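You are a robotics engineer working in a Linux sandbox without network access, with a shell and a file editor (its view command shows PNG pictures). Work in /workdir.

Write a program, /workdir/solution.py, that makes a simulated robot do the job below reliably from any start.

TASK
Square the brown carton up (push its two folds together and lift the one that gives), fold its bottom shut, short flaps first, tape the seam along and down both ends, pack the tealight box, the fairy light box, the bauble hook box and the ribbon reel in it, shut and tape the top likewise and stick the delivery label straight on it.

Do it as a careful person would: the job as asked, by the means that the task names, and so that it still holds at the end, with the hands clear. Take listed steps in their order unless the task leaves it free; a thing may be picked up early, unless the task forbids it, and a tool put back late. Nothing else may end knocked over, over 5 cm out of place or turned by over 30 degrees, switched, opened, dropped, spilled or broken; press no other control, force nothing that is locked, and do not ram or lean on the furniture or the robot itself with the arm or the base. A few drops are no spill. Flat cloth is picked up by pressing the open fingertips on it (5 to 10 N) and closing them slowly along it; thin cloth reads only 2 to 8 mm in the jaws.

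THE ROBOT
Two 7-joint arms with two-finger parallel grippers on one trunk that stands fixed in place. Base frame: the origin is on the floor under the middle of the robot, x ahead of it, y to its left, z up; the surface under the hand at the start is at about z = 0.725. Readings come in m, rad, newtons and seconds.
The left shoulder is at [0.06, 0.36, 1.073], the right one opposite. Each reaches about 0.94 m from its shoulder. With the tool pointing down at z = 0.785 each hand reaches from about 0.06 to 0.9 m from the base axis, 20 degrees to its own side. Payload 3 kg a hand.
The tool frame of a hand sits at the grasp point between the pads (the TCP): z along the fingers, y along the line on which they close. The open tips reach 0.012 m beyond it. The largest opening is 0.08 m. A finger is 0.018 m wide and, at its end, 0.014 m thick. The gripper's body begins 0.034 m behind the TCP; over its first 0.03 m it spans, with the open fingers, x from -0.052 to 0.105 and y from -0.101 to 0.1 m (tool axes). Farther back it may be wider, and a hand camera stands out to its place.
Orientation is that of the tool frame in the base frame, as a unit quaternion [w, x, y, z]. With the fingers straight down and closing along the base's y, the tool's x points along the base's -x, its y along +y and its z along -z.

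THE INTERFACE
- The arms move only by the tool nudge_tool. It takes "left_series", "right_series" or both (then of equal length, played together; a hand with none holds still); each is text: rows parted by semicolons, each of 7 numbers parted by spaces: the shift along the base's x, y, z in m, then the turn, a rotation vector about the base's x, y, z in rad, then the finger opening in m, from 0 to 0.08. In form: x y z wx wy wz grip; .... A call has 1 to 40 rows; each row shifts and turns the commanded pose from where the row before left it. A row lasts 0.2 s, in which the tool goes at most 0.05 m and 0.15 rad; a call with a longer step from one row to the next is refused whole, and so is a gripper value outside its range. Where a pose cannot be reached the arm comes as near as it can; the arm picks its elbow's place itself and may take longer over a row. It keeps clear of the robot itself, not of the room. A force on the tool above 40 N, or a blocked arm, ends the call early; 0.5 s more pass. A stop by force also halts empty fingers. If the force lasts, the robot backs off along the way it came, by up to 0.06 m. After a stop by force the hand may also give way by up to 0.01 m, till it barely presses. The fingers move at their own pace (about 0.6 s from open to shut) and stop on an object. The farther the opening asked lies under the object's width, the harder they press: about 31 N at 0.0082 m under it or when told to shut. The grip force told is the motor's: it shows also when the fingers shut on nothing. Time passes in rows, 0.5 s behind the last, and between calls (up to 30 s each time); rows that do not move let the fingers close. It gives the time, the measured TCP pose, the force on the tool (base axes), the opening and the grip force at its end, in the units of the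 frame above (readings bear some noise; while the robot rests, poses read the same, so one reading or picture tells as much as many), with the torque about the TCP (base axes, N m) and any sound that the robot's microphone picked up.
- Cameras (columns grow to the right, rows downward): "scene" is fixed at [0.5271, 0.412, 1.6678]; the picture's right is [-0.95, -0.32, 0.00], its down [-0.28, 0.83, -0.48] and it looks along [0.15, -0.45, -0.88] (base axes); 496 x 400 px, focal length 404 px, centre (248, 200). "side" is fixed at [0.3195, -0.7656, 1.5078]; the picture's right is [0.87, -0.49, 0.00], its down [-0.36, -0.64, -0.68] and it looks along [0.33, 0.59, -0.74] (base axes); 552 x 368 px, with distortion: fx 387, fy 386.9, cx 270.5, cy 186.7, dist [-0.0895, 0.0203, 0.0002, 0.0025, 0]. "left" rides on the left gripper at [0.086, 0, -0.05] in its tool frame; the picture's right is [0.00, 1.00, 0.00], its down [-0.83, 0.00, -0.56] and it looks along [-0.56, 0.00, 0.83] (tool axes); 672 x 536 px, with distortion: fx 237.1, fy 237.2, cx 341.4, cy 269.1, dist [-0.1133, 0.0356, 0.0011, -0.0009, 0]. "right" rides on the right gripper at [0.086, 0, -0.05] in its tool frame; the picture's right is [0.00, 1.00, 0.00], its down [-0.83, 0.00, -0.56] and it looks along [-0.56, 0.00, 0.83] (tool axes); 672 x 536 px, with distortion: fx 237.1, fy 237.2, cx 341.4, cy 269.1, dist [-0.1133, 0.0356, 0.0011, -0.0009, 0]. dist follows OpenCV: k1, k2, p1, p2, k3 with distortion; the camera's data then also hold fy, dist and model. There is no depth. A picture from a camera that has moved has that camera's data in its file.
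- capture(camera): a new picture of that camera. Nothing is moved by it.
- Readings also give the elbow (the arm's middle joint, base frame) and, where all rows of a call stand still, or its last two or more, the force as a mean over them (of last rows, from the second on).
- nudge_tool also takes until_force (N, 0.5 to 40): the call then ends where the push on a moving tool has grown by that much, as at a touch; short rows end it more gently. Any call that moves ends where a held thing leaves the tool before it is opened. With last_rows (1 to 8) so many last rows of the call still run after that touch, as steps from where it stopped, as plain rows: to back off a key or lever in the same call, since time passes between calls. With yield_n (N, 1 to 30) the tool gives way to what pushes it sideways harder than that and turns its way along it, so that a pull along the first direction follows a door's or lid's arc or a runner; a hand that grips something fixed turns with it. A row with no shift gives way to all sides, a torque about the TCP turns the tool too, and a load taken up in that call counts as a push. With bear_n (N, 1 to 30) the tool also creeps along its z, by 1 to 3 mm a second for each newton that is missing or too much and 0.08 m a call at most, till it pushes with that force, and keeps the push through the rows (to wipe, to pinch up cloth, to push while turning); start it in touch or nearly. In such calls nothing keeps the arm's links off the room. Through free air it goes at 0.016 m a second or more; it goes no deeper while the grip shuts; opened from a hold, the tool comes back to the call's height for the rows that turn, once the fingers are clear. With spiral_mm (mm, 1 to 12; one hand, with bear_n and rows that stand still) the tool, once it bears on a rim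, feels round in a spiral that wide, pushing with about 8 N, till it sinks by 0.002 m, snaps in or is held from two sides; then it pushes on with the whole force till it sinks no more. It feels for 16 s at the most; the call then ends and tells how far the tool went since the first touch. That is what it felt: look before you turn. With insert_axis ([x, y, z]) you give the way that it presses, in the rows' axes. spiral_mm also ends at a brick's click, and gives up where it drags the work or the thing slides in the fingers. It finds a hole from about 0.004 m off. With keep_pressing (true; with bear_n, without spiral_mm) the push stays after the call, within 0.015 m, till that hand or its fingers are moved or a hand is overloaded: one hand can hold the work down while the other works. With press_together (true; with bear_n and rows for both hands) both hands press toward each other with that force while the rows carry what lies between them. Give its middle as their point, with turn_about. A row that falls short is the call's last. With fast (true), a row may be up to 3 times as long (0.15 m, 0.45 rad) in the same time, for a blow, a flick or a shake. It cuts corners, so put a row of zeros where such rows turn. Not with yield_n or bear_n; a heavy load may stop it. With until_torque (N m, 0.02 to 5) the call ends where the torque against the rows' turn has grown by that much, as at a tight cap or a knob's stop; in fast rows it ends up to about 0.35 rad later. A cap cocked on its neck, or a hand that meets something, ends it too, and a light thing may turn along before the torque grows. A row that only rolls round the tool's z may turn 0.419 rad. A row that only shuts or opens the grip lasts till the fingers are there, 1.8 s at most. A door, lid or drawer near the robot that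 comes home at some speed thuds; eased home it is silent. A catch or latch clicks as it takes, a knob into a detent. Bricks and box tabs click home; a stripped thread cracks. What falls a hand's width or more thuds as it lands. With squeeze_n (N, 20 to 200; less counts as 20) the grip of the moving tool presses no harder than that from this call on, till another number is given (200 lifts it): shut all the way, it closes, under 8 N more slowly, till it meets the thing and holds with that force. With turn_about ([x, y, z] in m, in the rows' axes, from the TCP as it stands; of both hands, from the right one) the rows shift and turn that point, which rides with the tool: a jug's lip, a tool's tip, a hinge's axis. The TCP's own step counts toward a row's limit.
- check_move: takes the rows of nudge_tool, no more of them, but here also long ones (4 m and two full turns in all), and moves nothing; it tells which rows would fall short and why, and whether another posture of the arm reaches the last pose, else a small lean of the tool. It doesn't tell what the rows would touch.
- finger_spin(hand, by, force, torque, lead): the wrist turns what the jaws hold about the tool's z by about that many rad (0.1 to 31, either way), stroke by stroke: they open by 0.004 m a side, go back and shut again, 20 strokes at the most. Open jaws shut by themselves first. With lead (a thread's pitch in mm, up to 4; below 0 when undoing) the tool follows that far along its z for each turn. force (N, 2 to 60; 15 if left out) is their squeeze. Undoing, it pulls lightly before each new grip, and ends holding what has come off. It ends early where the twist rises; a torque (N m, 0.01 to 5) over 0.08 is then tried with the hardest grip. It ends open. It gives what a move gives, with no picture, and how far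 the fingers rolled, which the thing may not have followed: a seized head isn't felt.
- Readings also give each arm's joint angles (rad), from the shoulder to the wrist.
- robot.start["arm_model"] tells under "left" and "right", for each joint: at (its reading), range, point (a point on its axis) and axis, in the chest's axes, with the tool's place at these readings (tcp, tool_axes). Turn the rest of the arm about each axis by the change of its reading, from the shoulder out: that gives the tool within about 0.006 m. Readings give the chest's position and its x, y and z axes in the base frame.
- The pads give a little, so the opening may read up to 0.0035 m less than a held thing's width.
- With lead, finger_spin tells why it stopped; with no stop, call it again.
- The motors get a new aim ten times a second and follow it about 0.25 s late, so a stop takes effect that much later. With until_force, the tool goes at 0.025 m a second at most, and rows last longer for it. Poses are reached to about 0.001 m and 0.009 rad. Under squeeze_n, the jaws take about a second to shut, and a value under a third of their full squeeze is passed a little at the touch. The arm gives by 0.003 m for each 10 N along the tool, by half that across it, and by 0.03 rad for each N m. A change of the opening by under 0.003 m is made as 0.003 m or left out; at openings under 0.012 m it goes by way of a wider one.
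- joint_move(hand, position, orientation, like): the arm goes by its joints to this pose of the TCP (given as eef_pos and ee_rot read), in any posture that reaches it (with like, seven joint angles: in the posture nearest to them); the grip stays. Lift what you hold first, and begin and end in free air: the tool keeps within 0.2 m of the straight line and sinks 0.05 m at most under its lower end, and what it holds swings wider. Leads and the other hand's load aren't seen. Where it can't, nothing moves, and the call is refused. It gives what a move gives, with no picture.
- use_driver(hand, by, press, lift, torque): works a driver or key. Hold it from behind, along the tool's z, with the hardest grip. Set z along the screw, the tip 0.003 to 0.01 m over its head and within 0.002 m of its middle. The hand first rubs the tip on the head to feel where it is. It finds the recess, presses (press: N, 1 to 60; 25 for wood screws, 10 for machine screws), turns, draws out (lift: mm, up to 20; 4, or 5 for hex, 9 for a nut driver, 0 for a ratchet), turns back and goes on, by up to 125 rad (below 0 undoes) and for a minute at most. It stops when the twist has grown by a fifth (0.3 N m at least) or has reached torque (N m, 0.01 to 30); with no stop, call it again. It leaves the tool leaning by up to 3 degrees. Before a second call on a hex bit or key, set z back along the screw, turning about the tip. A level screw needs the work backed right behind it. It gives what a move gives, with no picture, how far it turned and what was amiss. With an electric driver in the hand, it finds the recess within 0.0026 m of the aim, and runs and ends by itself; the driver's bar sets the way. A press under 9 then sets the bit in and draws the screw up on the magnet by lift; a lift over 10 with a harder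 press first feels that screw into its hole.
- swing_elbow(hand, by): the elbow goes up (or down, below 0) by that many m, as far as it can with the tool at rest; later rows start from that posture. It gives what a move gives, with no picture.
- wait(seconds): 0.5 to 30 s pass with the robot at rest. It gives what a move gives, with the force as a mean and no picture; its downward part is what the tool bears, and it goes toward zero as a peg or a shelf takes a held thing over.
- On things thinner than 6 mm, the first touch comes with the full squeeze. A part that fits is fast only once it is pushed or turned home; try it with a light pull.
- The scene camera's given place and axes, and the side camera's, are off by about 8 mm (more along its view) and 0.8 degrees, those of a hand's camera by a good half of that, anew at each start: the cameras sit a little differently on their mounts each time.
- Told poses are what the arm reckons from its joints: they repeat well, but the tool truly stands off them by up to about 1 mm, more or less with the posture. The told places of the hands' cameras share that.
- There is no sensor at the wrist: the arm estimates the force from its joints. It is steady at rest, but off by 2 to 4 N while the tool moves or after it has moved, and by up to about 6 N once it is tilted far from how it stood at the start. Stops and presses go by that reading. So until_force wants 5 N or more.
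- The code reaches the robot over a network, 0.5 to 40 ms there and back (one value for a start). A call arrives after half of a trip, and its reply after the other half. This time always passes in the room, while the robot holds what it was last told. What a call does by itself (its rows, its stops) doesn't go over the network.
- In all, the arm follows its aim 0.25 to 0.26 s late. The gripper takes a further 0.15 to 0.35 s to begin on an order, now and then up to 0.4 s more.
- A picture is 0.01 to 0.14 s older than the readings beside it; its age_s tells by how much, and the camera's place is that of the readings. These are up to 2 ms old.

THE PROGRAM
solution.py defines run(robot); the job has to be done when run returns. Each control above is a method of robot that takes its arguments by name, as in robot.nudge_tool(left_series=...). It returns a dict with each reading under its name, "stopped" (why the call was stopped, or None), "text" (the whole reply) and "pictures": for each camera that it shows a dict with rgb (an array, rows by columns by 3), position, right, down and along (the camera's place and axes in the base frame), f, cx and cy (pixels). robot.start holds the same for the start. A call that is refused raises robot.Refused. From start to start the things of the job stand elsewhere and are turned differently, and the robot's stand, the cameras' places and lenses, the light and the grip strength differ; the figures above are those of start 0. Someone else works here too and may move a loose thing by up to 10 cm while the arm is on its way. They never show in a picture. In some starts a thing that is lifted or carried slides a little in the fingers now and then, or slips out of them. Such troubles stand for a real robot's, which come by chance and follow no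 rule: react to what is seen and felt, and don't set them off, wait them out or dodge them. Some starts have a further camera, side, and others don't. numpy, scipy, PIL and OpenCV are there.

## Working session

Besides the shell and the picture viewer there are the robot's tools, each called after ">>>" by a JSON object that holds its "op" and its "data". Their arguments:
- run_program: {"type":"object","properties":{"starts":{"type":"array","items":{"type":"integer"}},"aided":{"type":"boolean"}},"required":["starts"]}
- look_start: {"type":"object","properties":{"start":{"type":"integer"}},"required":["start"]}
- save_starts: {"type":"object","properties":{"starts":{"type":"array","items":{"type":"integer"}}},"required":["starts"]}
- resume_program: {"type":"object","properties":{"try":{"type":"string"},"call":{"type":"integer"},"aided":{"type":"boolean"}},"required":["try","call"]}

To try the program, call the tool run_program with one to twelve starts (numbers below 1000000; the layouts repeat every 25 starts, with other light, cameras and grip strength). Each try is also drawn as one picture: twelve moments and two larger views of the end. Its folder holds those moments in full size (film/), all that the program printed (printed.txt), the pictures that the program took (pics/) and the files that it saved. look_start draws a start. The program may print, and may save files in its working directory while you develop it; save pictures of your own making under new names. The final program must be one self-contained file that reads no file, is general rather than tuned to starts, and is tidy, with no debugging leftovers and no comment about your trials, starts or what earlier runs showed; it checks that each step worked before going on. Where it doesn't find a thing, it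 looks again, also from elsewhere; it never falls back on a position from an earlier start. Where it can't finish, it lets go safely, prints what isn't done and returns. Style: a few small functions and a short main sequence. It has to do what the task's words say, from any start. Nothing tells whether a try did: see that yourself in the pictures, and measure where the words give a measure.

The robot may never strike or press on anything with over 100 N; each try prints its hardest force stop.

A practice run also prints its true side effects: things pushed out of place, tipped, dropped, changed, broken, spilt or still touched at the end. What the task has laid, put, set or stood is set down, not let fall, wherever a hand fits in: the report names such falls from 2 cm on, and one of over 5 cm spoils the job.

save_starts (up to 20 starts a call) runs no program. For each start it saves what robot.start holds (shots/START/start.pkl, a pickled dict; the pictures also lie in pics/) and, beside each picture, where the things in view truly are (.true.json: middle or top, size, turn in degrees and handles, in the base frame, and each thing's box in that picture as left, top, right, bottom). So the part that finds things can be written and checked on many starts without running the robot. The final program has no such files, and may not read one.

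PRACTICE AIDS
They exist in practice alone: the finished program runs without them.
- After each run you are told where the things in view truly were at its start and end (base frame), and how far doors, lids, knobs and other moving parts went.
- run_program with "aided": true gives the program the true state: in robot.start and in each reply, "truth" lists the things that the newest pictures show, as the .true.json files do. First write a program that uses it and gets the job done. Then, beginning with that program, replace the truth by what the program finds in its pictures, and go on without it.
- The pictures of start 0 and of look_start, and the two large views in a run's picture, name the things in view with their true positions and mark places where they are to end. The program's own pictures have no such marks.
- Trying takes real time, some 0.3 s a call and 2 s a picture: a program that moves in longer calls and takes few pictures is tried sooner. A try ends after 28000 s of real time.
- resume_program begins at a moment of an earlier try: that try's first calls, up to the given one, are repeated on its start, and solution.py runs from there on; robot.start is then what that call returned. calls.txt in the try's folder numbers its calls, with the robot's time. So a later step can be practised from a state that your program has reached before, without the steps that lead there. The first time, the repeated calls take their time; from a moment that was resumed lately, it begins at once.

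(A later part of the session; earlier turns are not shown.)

```bash
cd /workdir; cat dev/base.py; cat dev/e1.py; cat dev/e_square.py
```

```text
import time
import numpy as np
import cv2
from scipy.spatial.transform import Rotation as Rot
np.set_printoptions(suppress=True, linewidth=200)

def quat_R(q):
    return Rot.from_quat([q[1], q[2], q[3], q[0]]).as_matrix()

def R_quat(R):
    x, y, z, w = Rot.from_matrix(R).as_quat()
    return [w, x, y, z]

def rot(axis, deg):
    axis = np.asarray(axis, float)
    return Rot.from_rotvec(axis / np.linalg.norm(axis) * np.radians(deg)).as_matrix()

X, Y, Z = np.eye(3)
DOWN = np.diag([-1.0, 1.0, -1.0])
H = ('left', 'right')
def V(*a): return np.array(a, float)

class Bot:
    lax = False
    def __init__(s, robot):
        s.r = robot
        s.last = robot.start
        if 'left_eef_pos' not in s.last: s.last = robot.wait(seconds=0.5)
        s.grip = {h: min(0.08, max(0, s.last[h + '_width'] if s.last[h + '_finger_force'] < 5 else 0)) for h in H}
        s.cmd = {h: (s.pos(h), s.R(h)) for h in H}
    def pos(s, h): return np.array(s.last[h + '_eef_pos'])
    def R(s, h): return quat_R(s.last[h + '_ee_rot'])
    def F(s, h): return np.array(s.last[h + '_ft_force'])
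    def move(s, step=0.05, turn=0.14, kw={}, **ways):
        cur = dict(s.cmd)
        rows = {h: [] for h in ways}
        for k in range(max(len(w) for w in ways.values())):
            d = {}
            for h, way in ways.items():
                w = way[k] if k < len(way) else (None,)
                p, R = cur[h]
                p1 = p if w[0] is None else np.array(w[0], float)
                R1 = R if len(w) < 2 or w[1] is None else w[1]
                if len(w) > 2 and w[2] is not None: s.grip[h] = w[2]
                d[h] = (p1 - p, Rot.from_matrix(R1 @ R.T).as_rotvec()); cur[h] = (p1, R1)
            n = max(1, int(np.ceil(max(max(np.linalg.norm(v[0]) / (step * .98), np.linalg.norm(v[1]) / turn) for v in d.values()))))
            for h in d: rows[h] += [np.r_[d[h][0] / n, d[h][1] / n, s.grip[h]]] * n
        for i in range(0, len(next(iter(rows.values()))), 40):
            a = {h + '_series': '; '.join(' '.join(f'{x:.6f}' for x in r) for r in v[i:i + 40]) for h, v in rows.items()}
            s.last = s.r.nudge_tool(**a, **kw)
            if s.last['stopped']:
                print('   stopped:', s.last['stopped'][:110])
                break
        short = [l for l in s.last['text'].split('\n') if 'short' in l]
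        if short: print('   ', short[0][:200])
        if (short or s.last['stopped']) and not s.lax and 'until_force' not in kw: raise RuntimeError('abort')
        for h in ways:
            s.cmd[h] = (s.pos(h), s.R(h)) if s.last['stopped'] or short or 'bear_n' in kw or 'yield_n' in kw else cur[h]
        return s.last
    def go(s, h, p=None, R=None, g=None, step=0.05, turn=0.14, **kw):
        return s.move(step, turn, kw, **{h: [(p, R, g)]})
    def by(s, h, d, R=None, g=None, step=0.05, **kw):
        return s.go(h, s.cmd[h][0] + d, R, g, step, **kw)
    def wait(s, t): s.last = s.r.wait(seconds=t)
    def say(s, tag=''):
        o = tag
        for h in H:
            o += f" |{h[0]} {np.round(s.pos(h), 4)} F{np.round(s.F(h), 0).astype(int)} w{s.last[h + '_width']*1000:.1f}"
        print(o)

def look_pose(target, dirn, dist, right=None):
    a = np.array(dirn, float); a /= np.linalg.norm(a)
    r = np.array(right if right is not None else Y, float); r = r - a * (r @ a); r /= np.linalg.norm(r)
    d = np.cross(a, r)
    C = np.c_[r, d, a]
    Ct = np.c_[[0, 1, 0], [-0.8268, 0, -0.5626], [-0.5626, 0, 0.8268]]
    R = C @ Ct.T
    return np.array(target) - a * dist - R @ np.array([0.086, 0, -0.05]), R

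def truth(b):
    t = b.last.get('truth') or []
    return {x['name']: x for x in (t['things'] if isinstance(t, dict) else t)}

def show(b, tag='', extra=()):
    T = truth(b)
    o = tag
    for n, t in T.items():
        if n == 'brown carton' or n in extra: o += f" [{n[:8]} {t['centre']} y{t['yaw']:.0f} t{t['tilt']}]"
    o += ' ' + ' '.join(f"{''.join(w[0].upper() if i == 0 else w[:2] for i, w in enumerate(n.split()[2:4]))}={t['now']:.0f}" if 'flap' in n else f"{n.split()[2][0]}W={t['now']:.1f}" for n, t in sorted(T.items()) if 'now' in t)
    print(o)

def cap(b, cam, name=None):
    r = b.r.capture(camera=cam); b.last = dict(b.last, truth=r.get('truth'))
    pic = r['pictures'][cam]
    if name:
        import pickle
        cv2.imwrite(name + '.png', pic['rgb'][..., ::-1])
        pickle.dump(dict(pic), open(name + '.pkl', 'wb'))
    return pic

RO = V(-0.1888, -0.0342, 0)
def gunR(a, T=-X):
    a = np.radians(a); u = -Z * np.cos(a) + T * np.sin(a); v = -Z * np.sin(a) - T * np.cos(a)
    return np.c_[-u, v, np.cross(-u, v)]
def gun(p, a, T=-X):
    R = gunR(a, T); return (np.array(p) - R @ RO, R)
def gsay(b, tag=''):
    R = b.R('right'); p = b.pos('right') + R @ RO
    t = truth(b).get('red tape gun')
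    extra = [l for l in b.last['text'].split('\n') if 'sound' in l or 'heard' in l or 'microphone' in l]
    rel = (R.T @ (np.array(t['centre']) - b.pos('right'))).round(3) if t else None
    print(tag, 'roller', p.round(4), 'F', b.F('right').round(1), 'M', b.last['right_moment'], 'w', b.last['right_width'], 'Fl', b.F('left').round(), rel, extra)
def run(robot):
    b = Bot(robot)
    cap(b, 'side'); cap(b, 'scene')
    cx, cy, rim = 0.6425, -0.149, 0.9025
    def A(tag): 
        T = truth(b); print(tag, [T['brown carton ' + n]['now'] if 'brown carton ' + n in T else None for n in ('right bottom flap', 'left bottom flap', 'front bottom flap', 'back bottom flap', 'left wall')], T.get('brown carton', {}).get('centre'), b.F('left').round(), b.F('right').round())
    up = lambda w, d: (w[0] + d, w[1], w[2])
    def on(out, a, r, R, g, inner=False):
        """fingertips on the flap whose wall faces `out`, flap at angle a"""
        long_ = abs(out[1]) > 0.5
        t = np.radians(a); hinge = V(cx, cy, rim if long_ else rim - 0.0045) + out * (0.075 if long_ else 0.11)
        d = Z * np.cos(t) - out * np.sin(t); n = (out * np.cos(t) + Z * np.sin(t)) * (-1 if inner else 1)
        sup = 0.009 * abs(n @ R[:, 0]) + (0.012 + g / 2) * abs(n @ R[:, 1])
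        return (hinge + r * d + n * (sup + (0 if inner else 0.0035)) - 0.012 * R[:, 2], R, g)
    RO_ = {s: rot(X, -s * 10) @ rot(Z, -s * 90) @ DOWN for s in (1, -1)}
    out = lambda s, a: on(s * Y, a, 0.062, RO_[s], 0.04, True)
    b.move(left=[up(out(1, -35), 0.08 * Z), out(1, -35)], right=[up(out(-1, -35), 0.08 * Z), out(-1, -35)])
    b.move(0.012, left=[out(1, a) for a in range(-40, -116, -5)], right=[out(-1, a) for a in range(-40, -116, -5)]); A('splay')
    b.move(0.02, left=[out(1, a) for a in range(-100, -39, 15)] + [up(out(1, -40), 0.09 * Z)], right=[out(-1, a) for a in range(-100, -39, 15)] + [up(out(-1, -40), 0.09 * Z)]); A('rest')
    short = lambda s, a: on(s * X, a, np.interp(a, [20, 115], [0.058, 0.045]), rot(Y, 0 if s > 0 else -25) @ (DOWN if s < 0 else rot(Z, 180) @ DOWN), 0.0)
    b.move(left=[(V(0.48, 0.0, 1.08), short(-1, 0)[1]), up(short(-1, 0), 0.08 * Z), short(-1, 0)], right=[(V(0.72, -0.33, 1.08), short(1, 0)[1]), up(short(1, 0), 0.08 * Z), short(1, 0)])
    for a0, a1 in ((0, 90), (90, 115)):
        b.move(0.01, left=[short(-1, a) for a in range(a0, a1 + 1, 5)], right=[short(1, a) for a in range(a0, a1 + 1, 5)]); A(a1)
    cap(b, 'side', 's0')
    b.move(0.015, left=[short(-1, a) for a in range(105, 29, -15)], right=[short(1, a) for a in range(105, 29, -15)]); A('rest')
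    RH = rot(Z, 90) @ DOWN
    RS = {s: rot(X, -s * 50) @ rot(Z, -s * 90) @ DOWN for s in (1, -1)}
    b.move(left=[(b.cmd['left'][0] + 0.08 * Z,), (V(cx, cy + 0.22, 1.05), RS[1], 0.05)], right=[(b.cmd['right'][0] + 0.08 * Z,), (V(cx + 0.05, cy - 0.08, 1.05), RH, 0.08)])
    hold = V(cx, cy - 0.045, rim + 0.012 - 0.012)
    b.move(right=[(hold + 0.1 * Z,), (hold + 0.06 * Z,)]); b.go('right', hold, step=0.01); A('hold'); cap(b, 'side', 's1')
    long = lambda s, a: on(s * Y, a, np.interp(a, [-60, -20, 30, 90], [0.06, 0.06, 0.058, 0.05]), RS[s], 0.05)
    b.move(left=[up(long(1, -65), V(0, 0.05, 0.06)), up(long(1, -65), V(0, 0.04, -0.005)), long(1, -65)])
    for a0, a1 in ((-60, 0), (0, 30), (30, 55)):
        b.move(0.01, left=[long(1, a) for a in range(a0, a1 + 1, 5)]); A(a1)
    cap(b, 'side', 's2')
    b.move(right=[(hold + 0.1 * Z,), (V(cx, cy - 0.2, 1.03), RS[-1], 0.05)]); A('off')
    b.move(0.01, left=[long(1, a) for a in range(55, 96, 5)]); A(95)
    b.move(right=[up(long(-1, -65), V(0, -0.05, 0.06)), up(long(-1, -65), V(0, -0.04, -0.005)), long(-1, -65)])
    for a0, a1 in ((-60, 0), (0, 40), (40, 90)):
        b.move(0.01, right=[long(-1, a) for a in range(a0, a1 + 1, 5)]); A(a1)
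    cap(b, 'side', 's3')
    b.move(0.01, left=[long(1, a) for a in range(90, 9, -10)] + [up(long(1, 10), V(0, 0.1, 0.1))], right=[long(-1, a) for a in range(90, 9, -10)] + [up(long(-1, 10), V(0, -0.1, 0.1))])
    cap(b, 'side', 's4'); A('end')
def run(robot):
    b = Bot(robot)
    cap(b, 'right'); cap(b, 'side')
    zt = 0.725
    def W():
        T = truth(b)
        for n in ('left', 'right', 'back'):
            t = T.get(f'brown carton {n} wall')
            if t: return (round(180 - t['now'], 1) if n == 'back' else t['now']), T.get('brown carton', {}).get('tilt')
    x = 0.659; y0 = 0.044
    e = V(0.009, 0, 0.012)
    def pose(th, phi=0, tl=15, tr=15, dy=0.0, lift=0.0, sq=0.002):
        p, s, t = np.radians([phi, th - phi, th])
        hb = V(x, y0 - 0.22 + dy, zt + 0.0035 + lift)
        fl = hb + 0.22 * V(0, np.cos(p), np.sin(p)); fr = hb + 0.15 * V(0, -np.cos(s), np.sin(s))
        RL = rot(X, -tl) @ rot(Z, 90) @ DOWN; RR = rot(X, tr) @ rot(Z, -90) @ DOWN
        fl[2] += 0.0016 * max(0, np.cos(t))
        fr += V(0, -0.001 * np.sin(t), -0.0025 * max(0, np.cos(t)))
        d = (fr - fl) / np.linalg.norm(fr - fl)
        return (fl + sq * d - RL @ e, RL, 0.05), (fr - sq * d - RR @ e, RR, 0.05)
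    def play(P, tag, step=0.01, turn=0.05):
        b.move(step, turn, left=[p[0] for p in P], right=[p[1] for p in P])
        print(tag, W(), b.F('left').round(1), b.F('right').round(1))
    l, r = pose(2, sq=-0.01)
    b.move(left=[(l[0] + 0.06 * Z, l[1], 0.05), l], right=[(r[0] + 0.06 * Z, r[1], 0.05), r])
    for t, sq in ((2, 0.006), (6, 0.006), (6, 0.012), (10, 0.009), (15, 0.005)): play([pose(t, sq=sq)], t, 0.003)
    K = np.array([(15, 0, 15, 15, 0, 0, .005), (35, 0, 15, 15, 0, .008, .002), (55, 0, 37, 15, -.02, .008, .002), (85, 14, 55, 21, -.04, .008, .002), (110, 25, 73, 25, -.04, .008, .002), (135, 43, 80, 32, -.04, .008, .002),
         (115, 62, 45, 48, 0.0, .008, .002), (100, 74, 25, 58, 0.03, .003, .002), (90, 78, 15, 58, 0.04, .0005, .002), (80, 72, 15, 54, 0.04, .0005, .002)])
    for k0, k1 in zip(K, K[1:]): play([pose(*(k0 + (k1 - k0) * s)) for s in np.linspace(0, 1, 6)[1:]], k1[0])
    b.move(0.01, left=[(b.cmd['left'][0] + V(0, 0.02, 0.03),)], right=[(b.cmd['right'][0] + V(0, -0.03, 0.01),)])
    b.move(left=[(b.cmd['left'][0] + V(0, 0.06, 0.03),)], right=[(b.cmd['right'][0] + V(0, -0.03, 0.12),)])
    cap(b, 'side', 's0'); show(b)
    T = truth(b); c = (np.array(T['brown carton']['centre']) + T['brown carton back wall']['centre']) / 2; print(c)
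    def hold(C, a, half, g=0.06):
        return [(C + s * (half + 0.012) * Y, rot(Y, a) @ rot(X, -s * 90) @ rot(Z, s * 90) @ DOWN, g) for s in (1, -1)]
    C = V(c[0], c[1], 0.865)
    play([hold(C + 0.05 * Z, -90, 0.13), hold(C, -90, 0.10)], 'near', 0.04, 0.14)
    play([hold(C, -90, 0.0785 - 0.003)], 'grip', 0.005)
    cap(b, 'side', 's1')
    C2 = V(0.72, c[1], 0.93)
    play([hold(C + 0.06 * Z, -90, 0.0755)] + [hold(C2, a, 0.0755) for a in (-60, -30, 0)], 'roll', 0.02, 0.1)
    C2[2] = zt + 0.1255
    play([hold(C2, 0, 0.0755)], 'down'); cap(b, 'side', 's2')
    play([hold(C2, 0, 0.10)], 'free', 0.005)
    play([hold(C2 + 0.02 * Z, 0, 0.16), [(C2 + V(0, s * 0.2, 0.2), rot(Z, s * 90) @ DOWN, 0.06) for s in (1, -1)]], 'up', 0.04, 0.14)
    cap(b, 'side', 's3'); show(b)
```

```bash
cd /workdir; ls runs; ls start0 start0/pics; cat mont.py; cat geo.py; cat fake.py; cat kin.py
```

```text
003_start0
004_start3
005_start3
006_start18
007_start18
008_start18
009_start18
010_start18
011_start18
012_start18
013_start18
014_start18
015_start3
016_start3
017_start3
018_start3
019_start3
020_start18
021_start18
022_start18
023_start18
024_start18
025_start18
026_start18
027_start18
028_start18
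029_start18
start0:
pics

start0/pics:
000_left.json
000_left.png
000_right.json
000_right.png
000_scene.json
000_scene.png
000_side.json
000_side.png
import sys,glob
from PIL import Image, ImageDraw
# usage: mont.py out cols scale files...
out,cols,sc=sys.argv[1],int(sys.argv[2]),float(sys.argv[3])
fs=sys.argv[4:]
ims=[]
for f in fs:
    crop=None
    if '@' in f:
        f,c=f.split('@'); crop=tuple(map(int,c.split(',')))
    im=Image.open(f).convert('RGB')
    if crop: im=im.crop(crop)
    im=im.resize((int(im.width*sc),int(im.height*sc)),Image.LANCZOS)
    ImageDraw.Draw(im).text((3,3),f.split('/')[-1],fill=(255,255,0))
    ims.append(im)
w=max(i.width for i in ims);h=max(i.height for i in ims)
W=Image.new('RGB',(w*cols,h*((len(ims)+cols-1)//cols)))
for k,im in enumerate(ims): W.paste(im,((k%cols)*w,(k//cols)*h))
W.save(out)
import numpy as np, cv2, pickle
def load(f): return pickle.load(open(f,'rb'))
def Kd(p): return np.array([[p['f'],0,p['cx']],[0,p.get('fy',p['f']),p['cy']],[0,0,1.]]), np.array(p.get('dist',np.zeros(5)),float)
def Rc(p): return np.c_[p['right'],p['down'],p['along']]
def ray(p,uv):
    K,d=Kd(p); n=cv2.undistortPointsIter(np.array(uv,float).reshape(-1,1,2),K,d,None,None,(3,30,1e-9)).reshape(-1,2)
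    return np.c_[n,np.ones(len(n))]@Rc(p).T
def onz(p,uv,z):
    r=ray(p,uv); return p['position']+r*((z-p['position'][2])/r[:,2])[:,None]
def proj(p,P):
    K,d=Kd(p); c=(np.array(P,float).reshape(-1,3)-p['position'])@Rc(p)
    x=c[:,0]/c[:,2];y=c[:,1]/c[:,2];r2=x*x+y*y
    k=1+d[0]*r2+d[1]*r2*r2+d[4]*r2**3
    xd=x*k+2*d[2]*x*y+d[3]*(r2+2*x*x); yd=y*k+d[2]*(r2+2*y*y)+2*d[3]*x*y
    return np.c_[K[0,0]*xd+K[0,2],K[1,1]*yd+K[1,2]]
def tri(obs):
    A=np.zeros((3,3));b=np.zeros(3)
    for p,uv in obs:
        r=ray(p,uv)[0]; r/=np.linalg.norm(r); M=np.eye(3)-np.outer(r,r); A+=M; b+=M@p['position']
    P=np.linalg.solve(A,b)
    return P,[np.round(proj(p,P)[0]-uv,1) for p,uv in obs]
def ortho(p,o,ex,ey,w,h,res,grid=None):
    """picture resampled on the plane o + u*ex + v*ey"""
    u,v=np.meshgrid(np.arange(int(w/res))*res,np.arange(int(h/res))*res)
    P=np.array(o)+u[...,None]*np.array(ex)+v[...,None]*np.array(ey)
    m=proj(p,P.reshape(-1,3)).reshape(u.shape+(2,)).astype(np.float32)
    im=cv2.remap(p['rgb'],m[...,0],m[...,1],cv2.INTER_CUBIC)[...,::-1].copy()
    if grid:
        for k in range(int(w/grid)+1):
            for j in range(int(h/grid)+1):
                cv2.circle(im,(int(round(k*grid/res)),int(round(j*grid/res))),1,(0,255,0) if (k%5 or j%5) else (255,255,0),-1 if (k%5 or j%5) else 2)
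    return im
"""dry run: python3 fake.py runs/NNN  -> plays solution.py kinematically from that run's last state (state.json) or start 0"""
import sys, json, numpy as np, importlib.util
from kin import *
class Any(dict):
    def __missing__(s,k): return {'centre':[0.69,-0.18,0.85],'now':0.0,'yaw':0,'tilt':0}
class Fake:
    Refused=Exception
    def __init__(s,st):
        s.q={h:np.array(st[h]) for h in ARM}; s.cmd={h:ARM[h].fk(s.q[h]) for h in ARM}; s.g={h:0.06 for h in ARM}; s.n=0; s.start=s.read()
    def read(s):
        o={'stopped':None,'text':'','truth':[], 'time':0}
        for h in ARM:
            p,R=s.cmd[h]; x,y,z,w=Rot.from_matrix(R).as_quat()
            o.update({h+'_eef_pos':list(p),h+'_ee_rot':[w,x,y,z],h+'_ft_force':[0,0,0],h+'_moment':[0,0,0],h+'_width':s.g[h],h+'_finger_force':0,h+'_joint angles':list(s.q[h])})
        return o
    def nudge_tool(s,**k):
        s.n+=1
        for h in ARM:
            if h+'_series' not in k: continue
            w=0;m=9
            for r in k[h+'_series'].split(';'):
                v=np.array(r.split(),float); p,R=s.cmd[h]; p=p+v[:3]; R=Rot.from_rotvec(v[3:6]).as_matrix()@R; s.cmd[h]=(p,R); s.g[h]=v[6]
                s.q[h],e=ARM[h].ik(p,R,s.q[h]); 
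                if e>w: w,at=e,p
            if w>0.001: print(f'!! call {s.n} {h} short {w:.3f} at',at.round(3),s.q[h].round(2))
        return s.read()
    def wait(s,**k): return s.read()
    def capture(s,camera): return {'pictures':{camera:{'rgb':np.zeros((4,4,3),np.uint8)}},'truth':[]}
if __name__=='__main__':
    import os; os.makedirs('/tmp/fk',exist_ok=True)
    sp=importlib.util.spec_from_file_location('sol','/workdir/solution.py'); m=importlib.util.module_from_spec(sp); sp.loader.exec_module(m)
    os.chdir('/tmp/fk'); m.truth=lambda b:Any(); m.print=lambda *a,**k:None
    f=Fake({h:ARM[h].at for h in ARM})
    if len(sys.argv)>1:
        P=eval(sys.argv[1])
        for h,(p,yaw) in zip(('left','right'),P):
            R=rot(Z,yaw)@DOWN; f.q[h],_=follow(h,[(p,R)],verbose=False); f.cmd[h]=(np.array(p,float),R)
        f.start=f.read()
    m.run(f); print('dry run done',f.n,'calls')
import numpy as np, pickle
from scipy.spatial.transform import Rotation as Rot
from scipy.optimize import least_squares
S=pickle.load(open('/workdir/shots/0/start.pkl','rb'))
CH=np.array(S['chest position'])
def _rod(a,t):
    K=np.array([[0,-a[2],a[1]],[a[2],0,-a[0]],[-a[1],a[0],0]])
    return np.eye(3)+np.sin(t)*K+(1-np.cos(t))*K@K
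class Arm:
    def __init__(s,h):
        m=S['arm_model'][h]; s.h=h
        s.at=np.array(m['at']); s.rng=np.array(m['range']); s.pt=np.array(m['point'])+CH; s.ax=np.array(m['axis']); s.ax/=np.linalg.norm(s.ax,axis=1)[:,None]
        s.tcp=np.array(m['tcp'])+CH; s.R0=Rot.from_matrix(np.array(m['tool_axes']).T).as_matrix()
    def fk(s,q,full=False):
        R=np.eye(3); t=np.zeros(3); P=[];A=[]
        for i in range(7):
            p=R@s.pt[i]+t; a=R@s.ax[i]; P.append(p);A.append(a)
            M=_rod(a,q[i]-s.at[i]); R=M@R; t=M@(t-p)+p
        if full: return R@s.tcp+t,R@s.R0,np.array(P),np.array(A)
        return R@s.tcp+t,R@s.R0
    def ik(s,p,R,q0,it=60,margin=0.03,qn=None):
        q=np.array(q0,float); lo=s.rng[:,0]+margin; hi=s.rng[:,1]-margin
        for k in range(it):
            p1,R1,P,A=s.fk(q,True)
            e=np.r_[p-p1,0.3*Rot.from_matrix(R@R1.T).as_rotvec()]
            if np.linalg.norm(e)<2e-4: break
            J=np.vstack([np.cross(A,p1-P).T,0.3*A.T])
            w=np.ones(7)
            for _ in range(3):
                Jw=J*w
                dq=w*(Jw.T@np.linalg.solve(Jw@Jw.T+1e-4*np.eye(6),e))
                bad=((q<=lo+1e-6)&(dq<0))|((q>=hi-1e-6)&(dq>0))
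                if not bad.any(): break
                w[bad]=0
            m=np.abs(dq).max()
            if m>0.3: dq*=0.3/m
            q=np.clip(q+dq,lo,hi)
        return q,np.linalg.norm(e)
    def margin(s,q): return np.minimum(q-s.rng[:,0],s.rng[:,1]-q)
ARM={h:Arm(h) for h in ('left','right')}
def rot(axis, deg):
    axis = np.asarray(axis, float)
    return Rot.from_rotvec(axis / np.linalg.norm(axis) * np.radians(deg)).as_matrix()
X, Y, Z = np.eye(3)
DOWN = np.diag([-1.0, 1.0, -1.0])
def follow(h,way,q=None,verbose=True):
    a=ARM[h]; q=a.at.copy() if q is None else q
    p,R=a.fk(q); worst=0
    for p1,R1 in way:
        p1=np.array(p1,float); rv=Rot.from_matrix(R1@R.T).as_rotvec(); n=int(max(np.linalg.norm(p1-p)/0.03,np.linalg.norm(rv)/0.1))+1
        w=0
        for k in range(1,n+1):
            q,e=a.ik(p+(p1-p)*k/n,Rot.from_rotvec(rv*k/n).as_matrix()@R,q); w=max(w,e)
        p,R=p1,R1; worst=max(worst,w)
        if verbose:
            P=a.fk(q,True)[2]
            print(h[0],p1.round(3),f'err {w:.4f} end {e:.4f}',q.round(2),'elb',P[3].round(2),'wr',P[5].round(2))
    return q,worst
```

View /workdir/start0/pics/000_side.png

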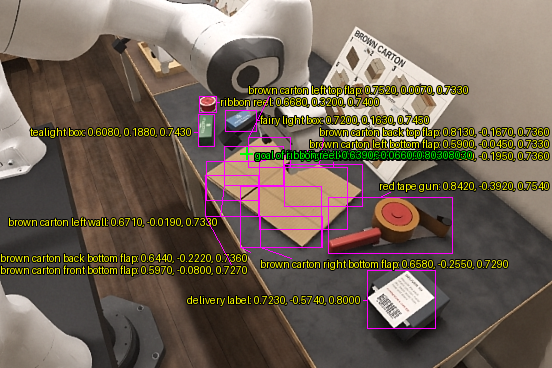

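```bash
cd /workdir; ls runs/029_start18; cat runs/029_start18/printed.txt | tail -30; tail -5 runs/029_start18/calls.txt; cat shots/18/pics/*scene.true.json | head -c 5000
```

```text
calls.txt
film
film.png
pics
printed.txt
s0.pkl
s0.png
s1.pkl
s1.png
s2.pkl
s2.png
s3.pkl
s3.png
s4.pkl
s4.png
solution.py
splay [20.2, 25.6, -115.2, -115.4, 86.0] [0.647, -0.072, 0.851] [-0.  2.  6.] [ 1. -1.  6.]
rest [20.2, 25.6, -57.7, -57.9, 85.8] [0.647, -0.072, 0.851] [ 2.  0. -1.] [ 1. -1. -1.]
90 [85.2, 85.3, -57.6, -57.9, 87.0] [0.648, -0.069, 0.851] [2. 1. 5.] [-3. -2.  9.]
115 [110.2, 109.1, -57.6, -57.9, 87.4] [0.648, -0.07, 0.851] [5. 1. 3.] [-4. -1.  4.]
rest [55.5, 54.9, -57.6, -57.8, 87.2] [0.647, -0.07, 0.851] [ 0.  1. -1.] [ 0. -1. -0.]
hold [98.5, 98.5, -57.5, -57.7, 87.5] [0.645, -0.071, 0.851] [ 1. -1.  0.] [-0. -2.  6.]
0 [98.9, 98.9, -0.7, -57.7, 87.4] [0.646, -0.071, 0.852] [ 2.  1. -1.] [ 0. -2.  5.]
30 [98.9, 98.9, 29.8, -57.7, 87.4] [0.646, -0.071, 0.851] [2. 1. 3.] [ 1. -2.  5.]
55 [98.9, 98.8, 53.2, -57.7, 87.5] [0.645, -0.071, 0.851] [ 3. -0.  5.] [ 0. -2.  5.]
off [85.3, 88.8, 52.7, -57.7, 87.4] [0.645, -0.072, 0.851] [2. 0. 4.] [-0.  0.  0.]
95 [89.7, 89.7, 90.0, -57.7, 87.4] [0.645, -0.071, 0.851] [ 1. -1.  6.] [-1.  1.  0.]
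0 [90.0, 90.0, 90.3, -20.1, 87.4] [0.645, -0.055, 0.85] [1. 0. 9.] [ 0. -3. -0.]
40 [90.7, 91.1, 90.3, 7.2, 87.5] [0.645, -0.043, 0.848] [-1.  0.  6.] [-0. -3.  1.]
90 [89.0, 89.5, 83.1, 39.8, 87.6] [0.648, -0.029, 0.851] [-1.  0.  3.] [-2. -3. 13.]
end [82.7, 88.1, 36.1, 4.7, 87.9] [0.646, -0.014, 0.851] [-0. -1. -1.] [ 0.  1. -1.]
94 246.7 s nudge_tool
95 249.4 s nudge_tool
96 249.4 s capture
97 255.4 s nudge_tool
98 255.4 s capture
{"time_s": 0.0, "things": [{"name": "brown carton", "centre": [0.701, -0.12, 0.727], "size": [0.22, 0.101, 0.004], "yaw": -90.0, "tilt": 0, "foot_top_z": [0.725, 0.728], "box": [248, 234, 291, 253]}, {"name": "tealight box", "centre": [0.569, 0.19, 0.743], "size": [0.118, 0.042, 0.036], "yaw": 88.0, "tilt": 0, "foot_top_z": [0.725, 0.761], "box": [265, 312, 313, 384]}, {"name": "brown carton inside", "top": [0.656, -0.12, 0.803], "size": [0.208, 0.138], "yaw": -90.0}, {"name": "fairy light box", "centre": [0.695, 0.219, 0.745], "size": [0.085, 0.05, 0.04], "yaw": -19.0, "tilt": 0, "foot_top_z": [0.725, 0.765], "box": [196, 304, 247, 360]}, {"name": "bauble hook box", "centre": [0.781, 0.293, 0.737], "size": [0.065, 0.045, 0.025], "yaw": -85.0, "tilt": 0, "foot_top_z": [0.725, 0.75], "box": [143, 326, 182, 371]}, {"name": "ribbon reel", "centre": [0.818, 0.058, 0.74], "size": [0.056, 0.056, 0.03], "yaw": 21.0, "tilt": 0, "foot_top_z": [0.725, 0.755], "box": [194, 230, 220, 259]}, {"name": "delivery label", "centre": [0.801, -0.645, 0.8], "size": [0.076, 0.114, 0.0], "yaw": -90.0, "tilt": 0, "foot_top_z": [0.799, 0.801], "box": [306, 42, 351, 66]}, {"name": "brown carton back bottom flap", "centre": [0.612, -0.27, 0.736], "handles": [[0.582, -0.306, 0.736]], "moves": "turns", "axis": [0.0, -1.0, 0.0], "pivot": [0.65, -0.27, 0.736], "now": 0.0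, "shut_open": [90.0, 0.0], "box": [316, 143, 373, 212]}, {"name": "brown carton front bottom flap", "centre": [0.612, -0.12, 0.727], "handles": [[0.582, -0.084, 0.727]], "moves": "turns", "axis": [0.0, 1.0, 0.0], "pivot": [0.65, -0.12, 0.727], "now": 0.0, "shut_open": [90.0, 0.0], "box": [291, 196, 354, 265]}, {"name": "brown carton left bottom flap", "centre": [0.616, -0.085, 0.733], "handles": [[0.586, -0.109, 0.734]], "moves": "turns", "axis": [0.0, -1.0, 0.03], "pivot": [0.654, -0.085, 0.733], "now": 0.0, "shut_open": [90.0, 0.0], "box": [289, 202, 344, 264]}, {"name": "brown carton back wall", "centre": [0.701, -0.27, 0.736], "moves": "turns", "axis": [-1.0, 0.0, 0.0], "pivot": [0.701, -0.38, 0.734], "now": 178.0, "shut_open": [90.0, 0.0], "box": [275, 131, 346, 202]}, {"name": "brown carton left wall", "centre": [0.701, -0.085, 0.733], "moves": "turns", "axis": [-1.0, 0.0, 0.0], "pivot": [0.701, -0.16, 0.734], "now": 2.0, "shut_open": [90.0, 0.0], "box": [249, 188, 314, 252]}, {"name": "brown carton back top flap", "centre": [0.79, -0.27, 0.736], "handles": [[0.82, -0.27, 0.736]], "moves": "turns", "axis": [0.0, 1.0, 0.0], "pivot": [0.752, -0.27, 0.736], "now": 0.0, "shut_open": [90.0, 0.0], "box": [248, 123, 308, 186]}, {"name": "brown carton front top flap", "centre": [0.79, -0.12, 0.727], "handles": [[0.82, -0.12, 0.727]], "moves": "turns", "axis": [0.0, -1.0, 0.0], "pivot": [0.752, -0.12, 0.727], "now": 0.0, "shut_open": [90.0, 0.0], "box": [219, 177, 275, 235]}, {"name": "brown carton left top flap", "centre": [0.786, -0.085, 0.733], "handles": [[0.816, -0.085, 0.733]], "moves": "turns", "axis": [0.0, 1.0, -0.03], "pivot": [0.748, -0.085, 0.733], "now": 0.0, "shut_open": [90.0, 0.0], "box": [220, 178, 277, 235]}]}
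```

```bash
cd /workdir; ls -t v | head -70; ls runs/004_start3 runs/005_start3 runs/015_start3 runs/019_start3
```

```text
a.png
b.png
runs/004_start3:
calls.txt
film
film.png
look0.pkl
look0.png
look1.pkl
look1.png
look2.pkl
look2.png
look3.pkl
look3.png
look4.pkl
look4.png
look5.pkl
look5.png
look6.pkl
look6.png
look7.pkl
look7.png
look8.pkl
look8.png
pics
printed.txt
solution.py

runs/005_start3:
calls.txt
film
film.png
h0.pkl
h0.png
h1.pkl
h1.png
h2.pkl
h2.png
h3.pkl
h3.png
h4.pkl
h4.png
pics
printed.txt
solution.py

runs/015_start3:
calls.txt
film
film.png
g0.pkl
g0.png
g1.pkl
g1.png
pics
printed.txt
solution.py

runs/019_start3:
calls.txt
film
film.png
l0.pkl
l0.png
l1.pkl
l1.png
l2.pkl
l2.png
pics
printed.txt
solution.py
```

```bash
cd /workdir; python3 mont.py v/a.png 3 0.7 runs/004_start3/look*.png; python3 mont.py v/b.png 3 0.8 runs/005_start3/h*.png runs/015_start3/g0.png
```

```text
(no output)
```

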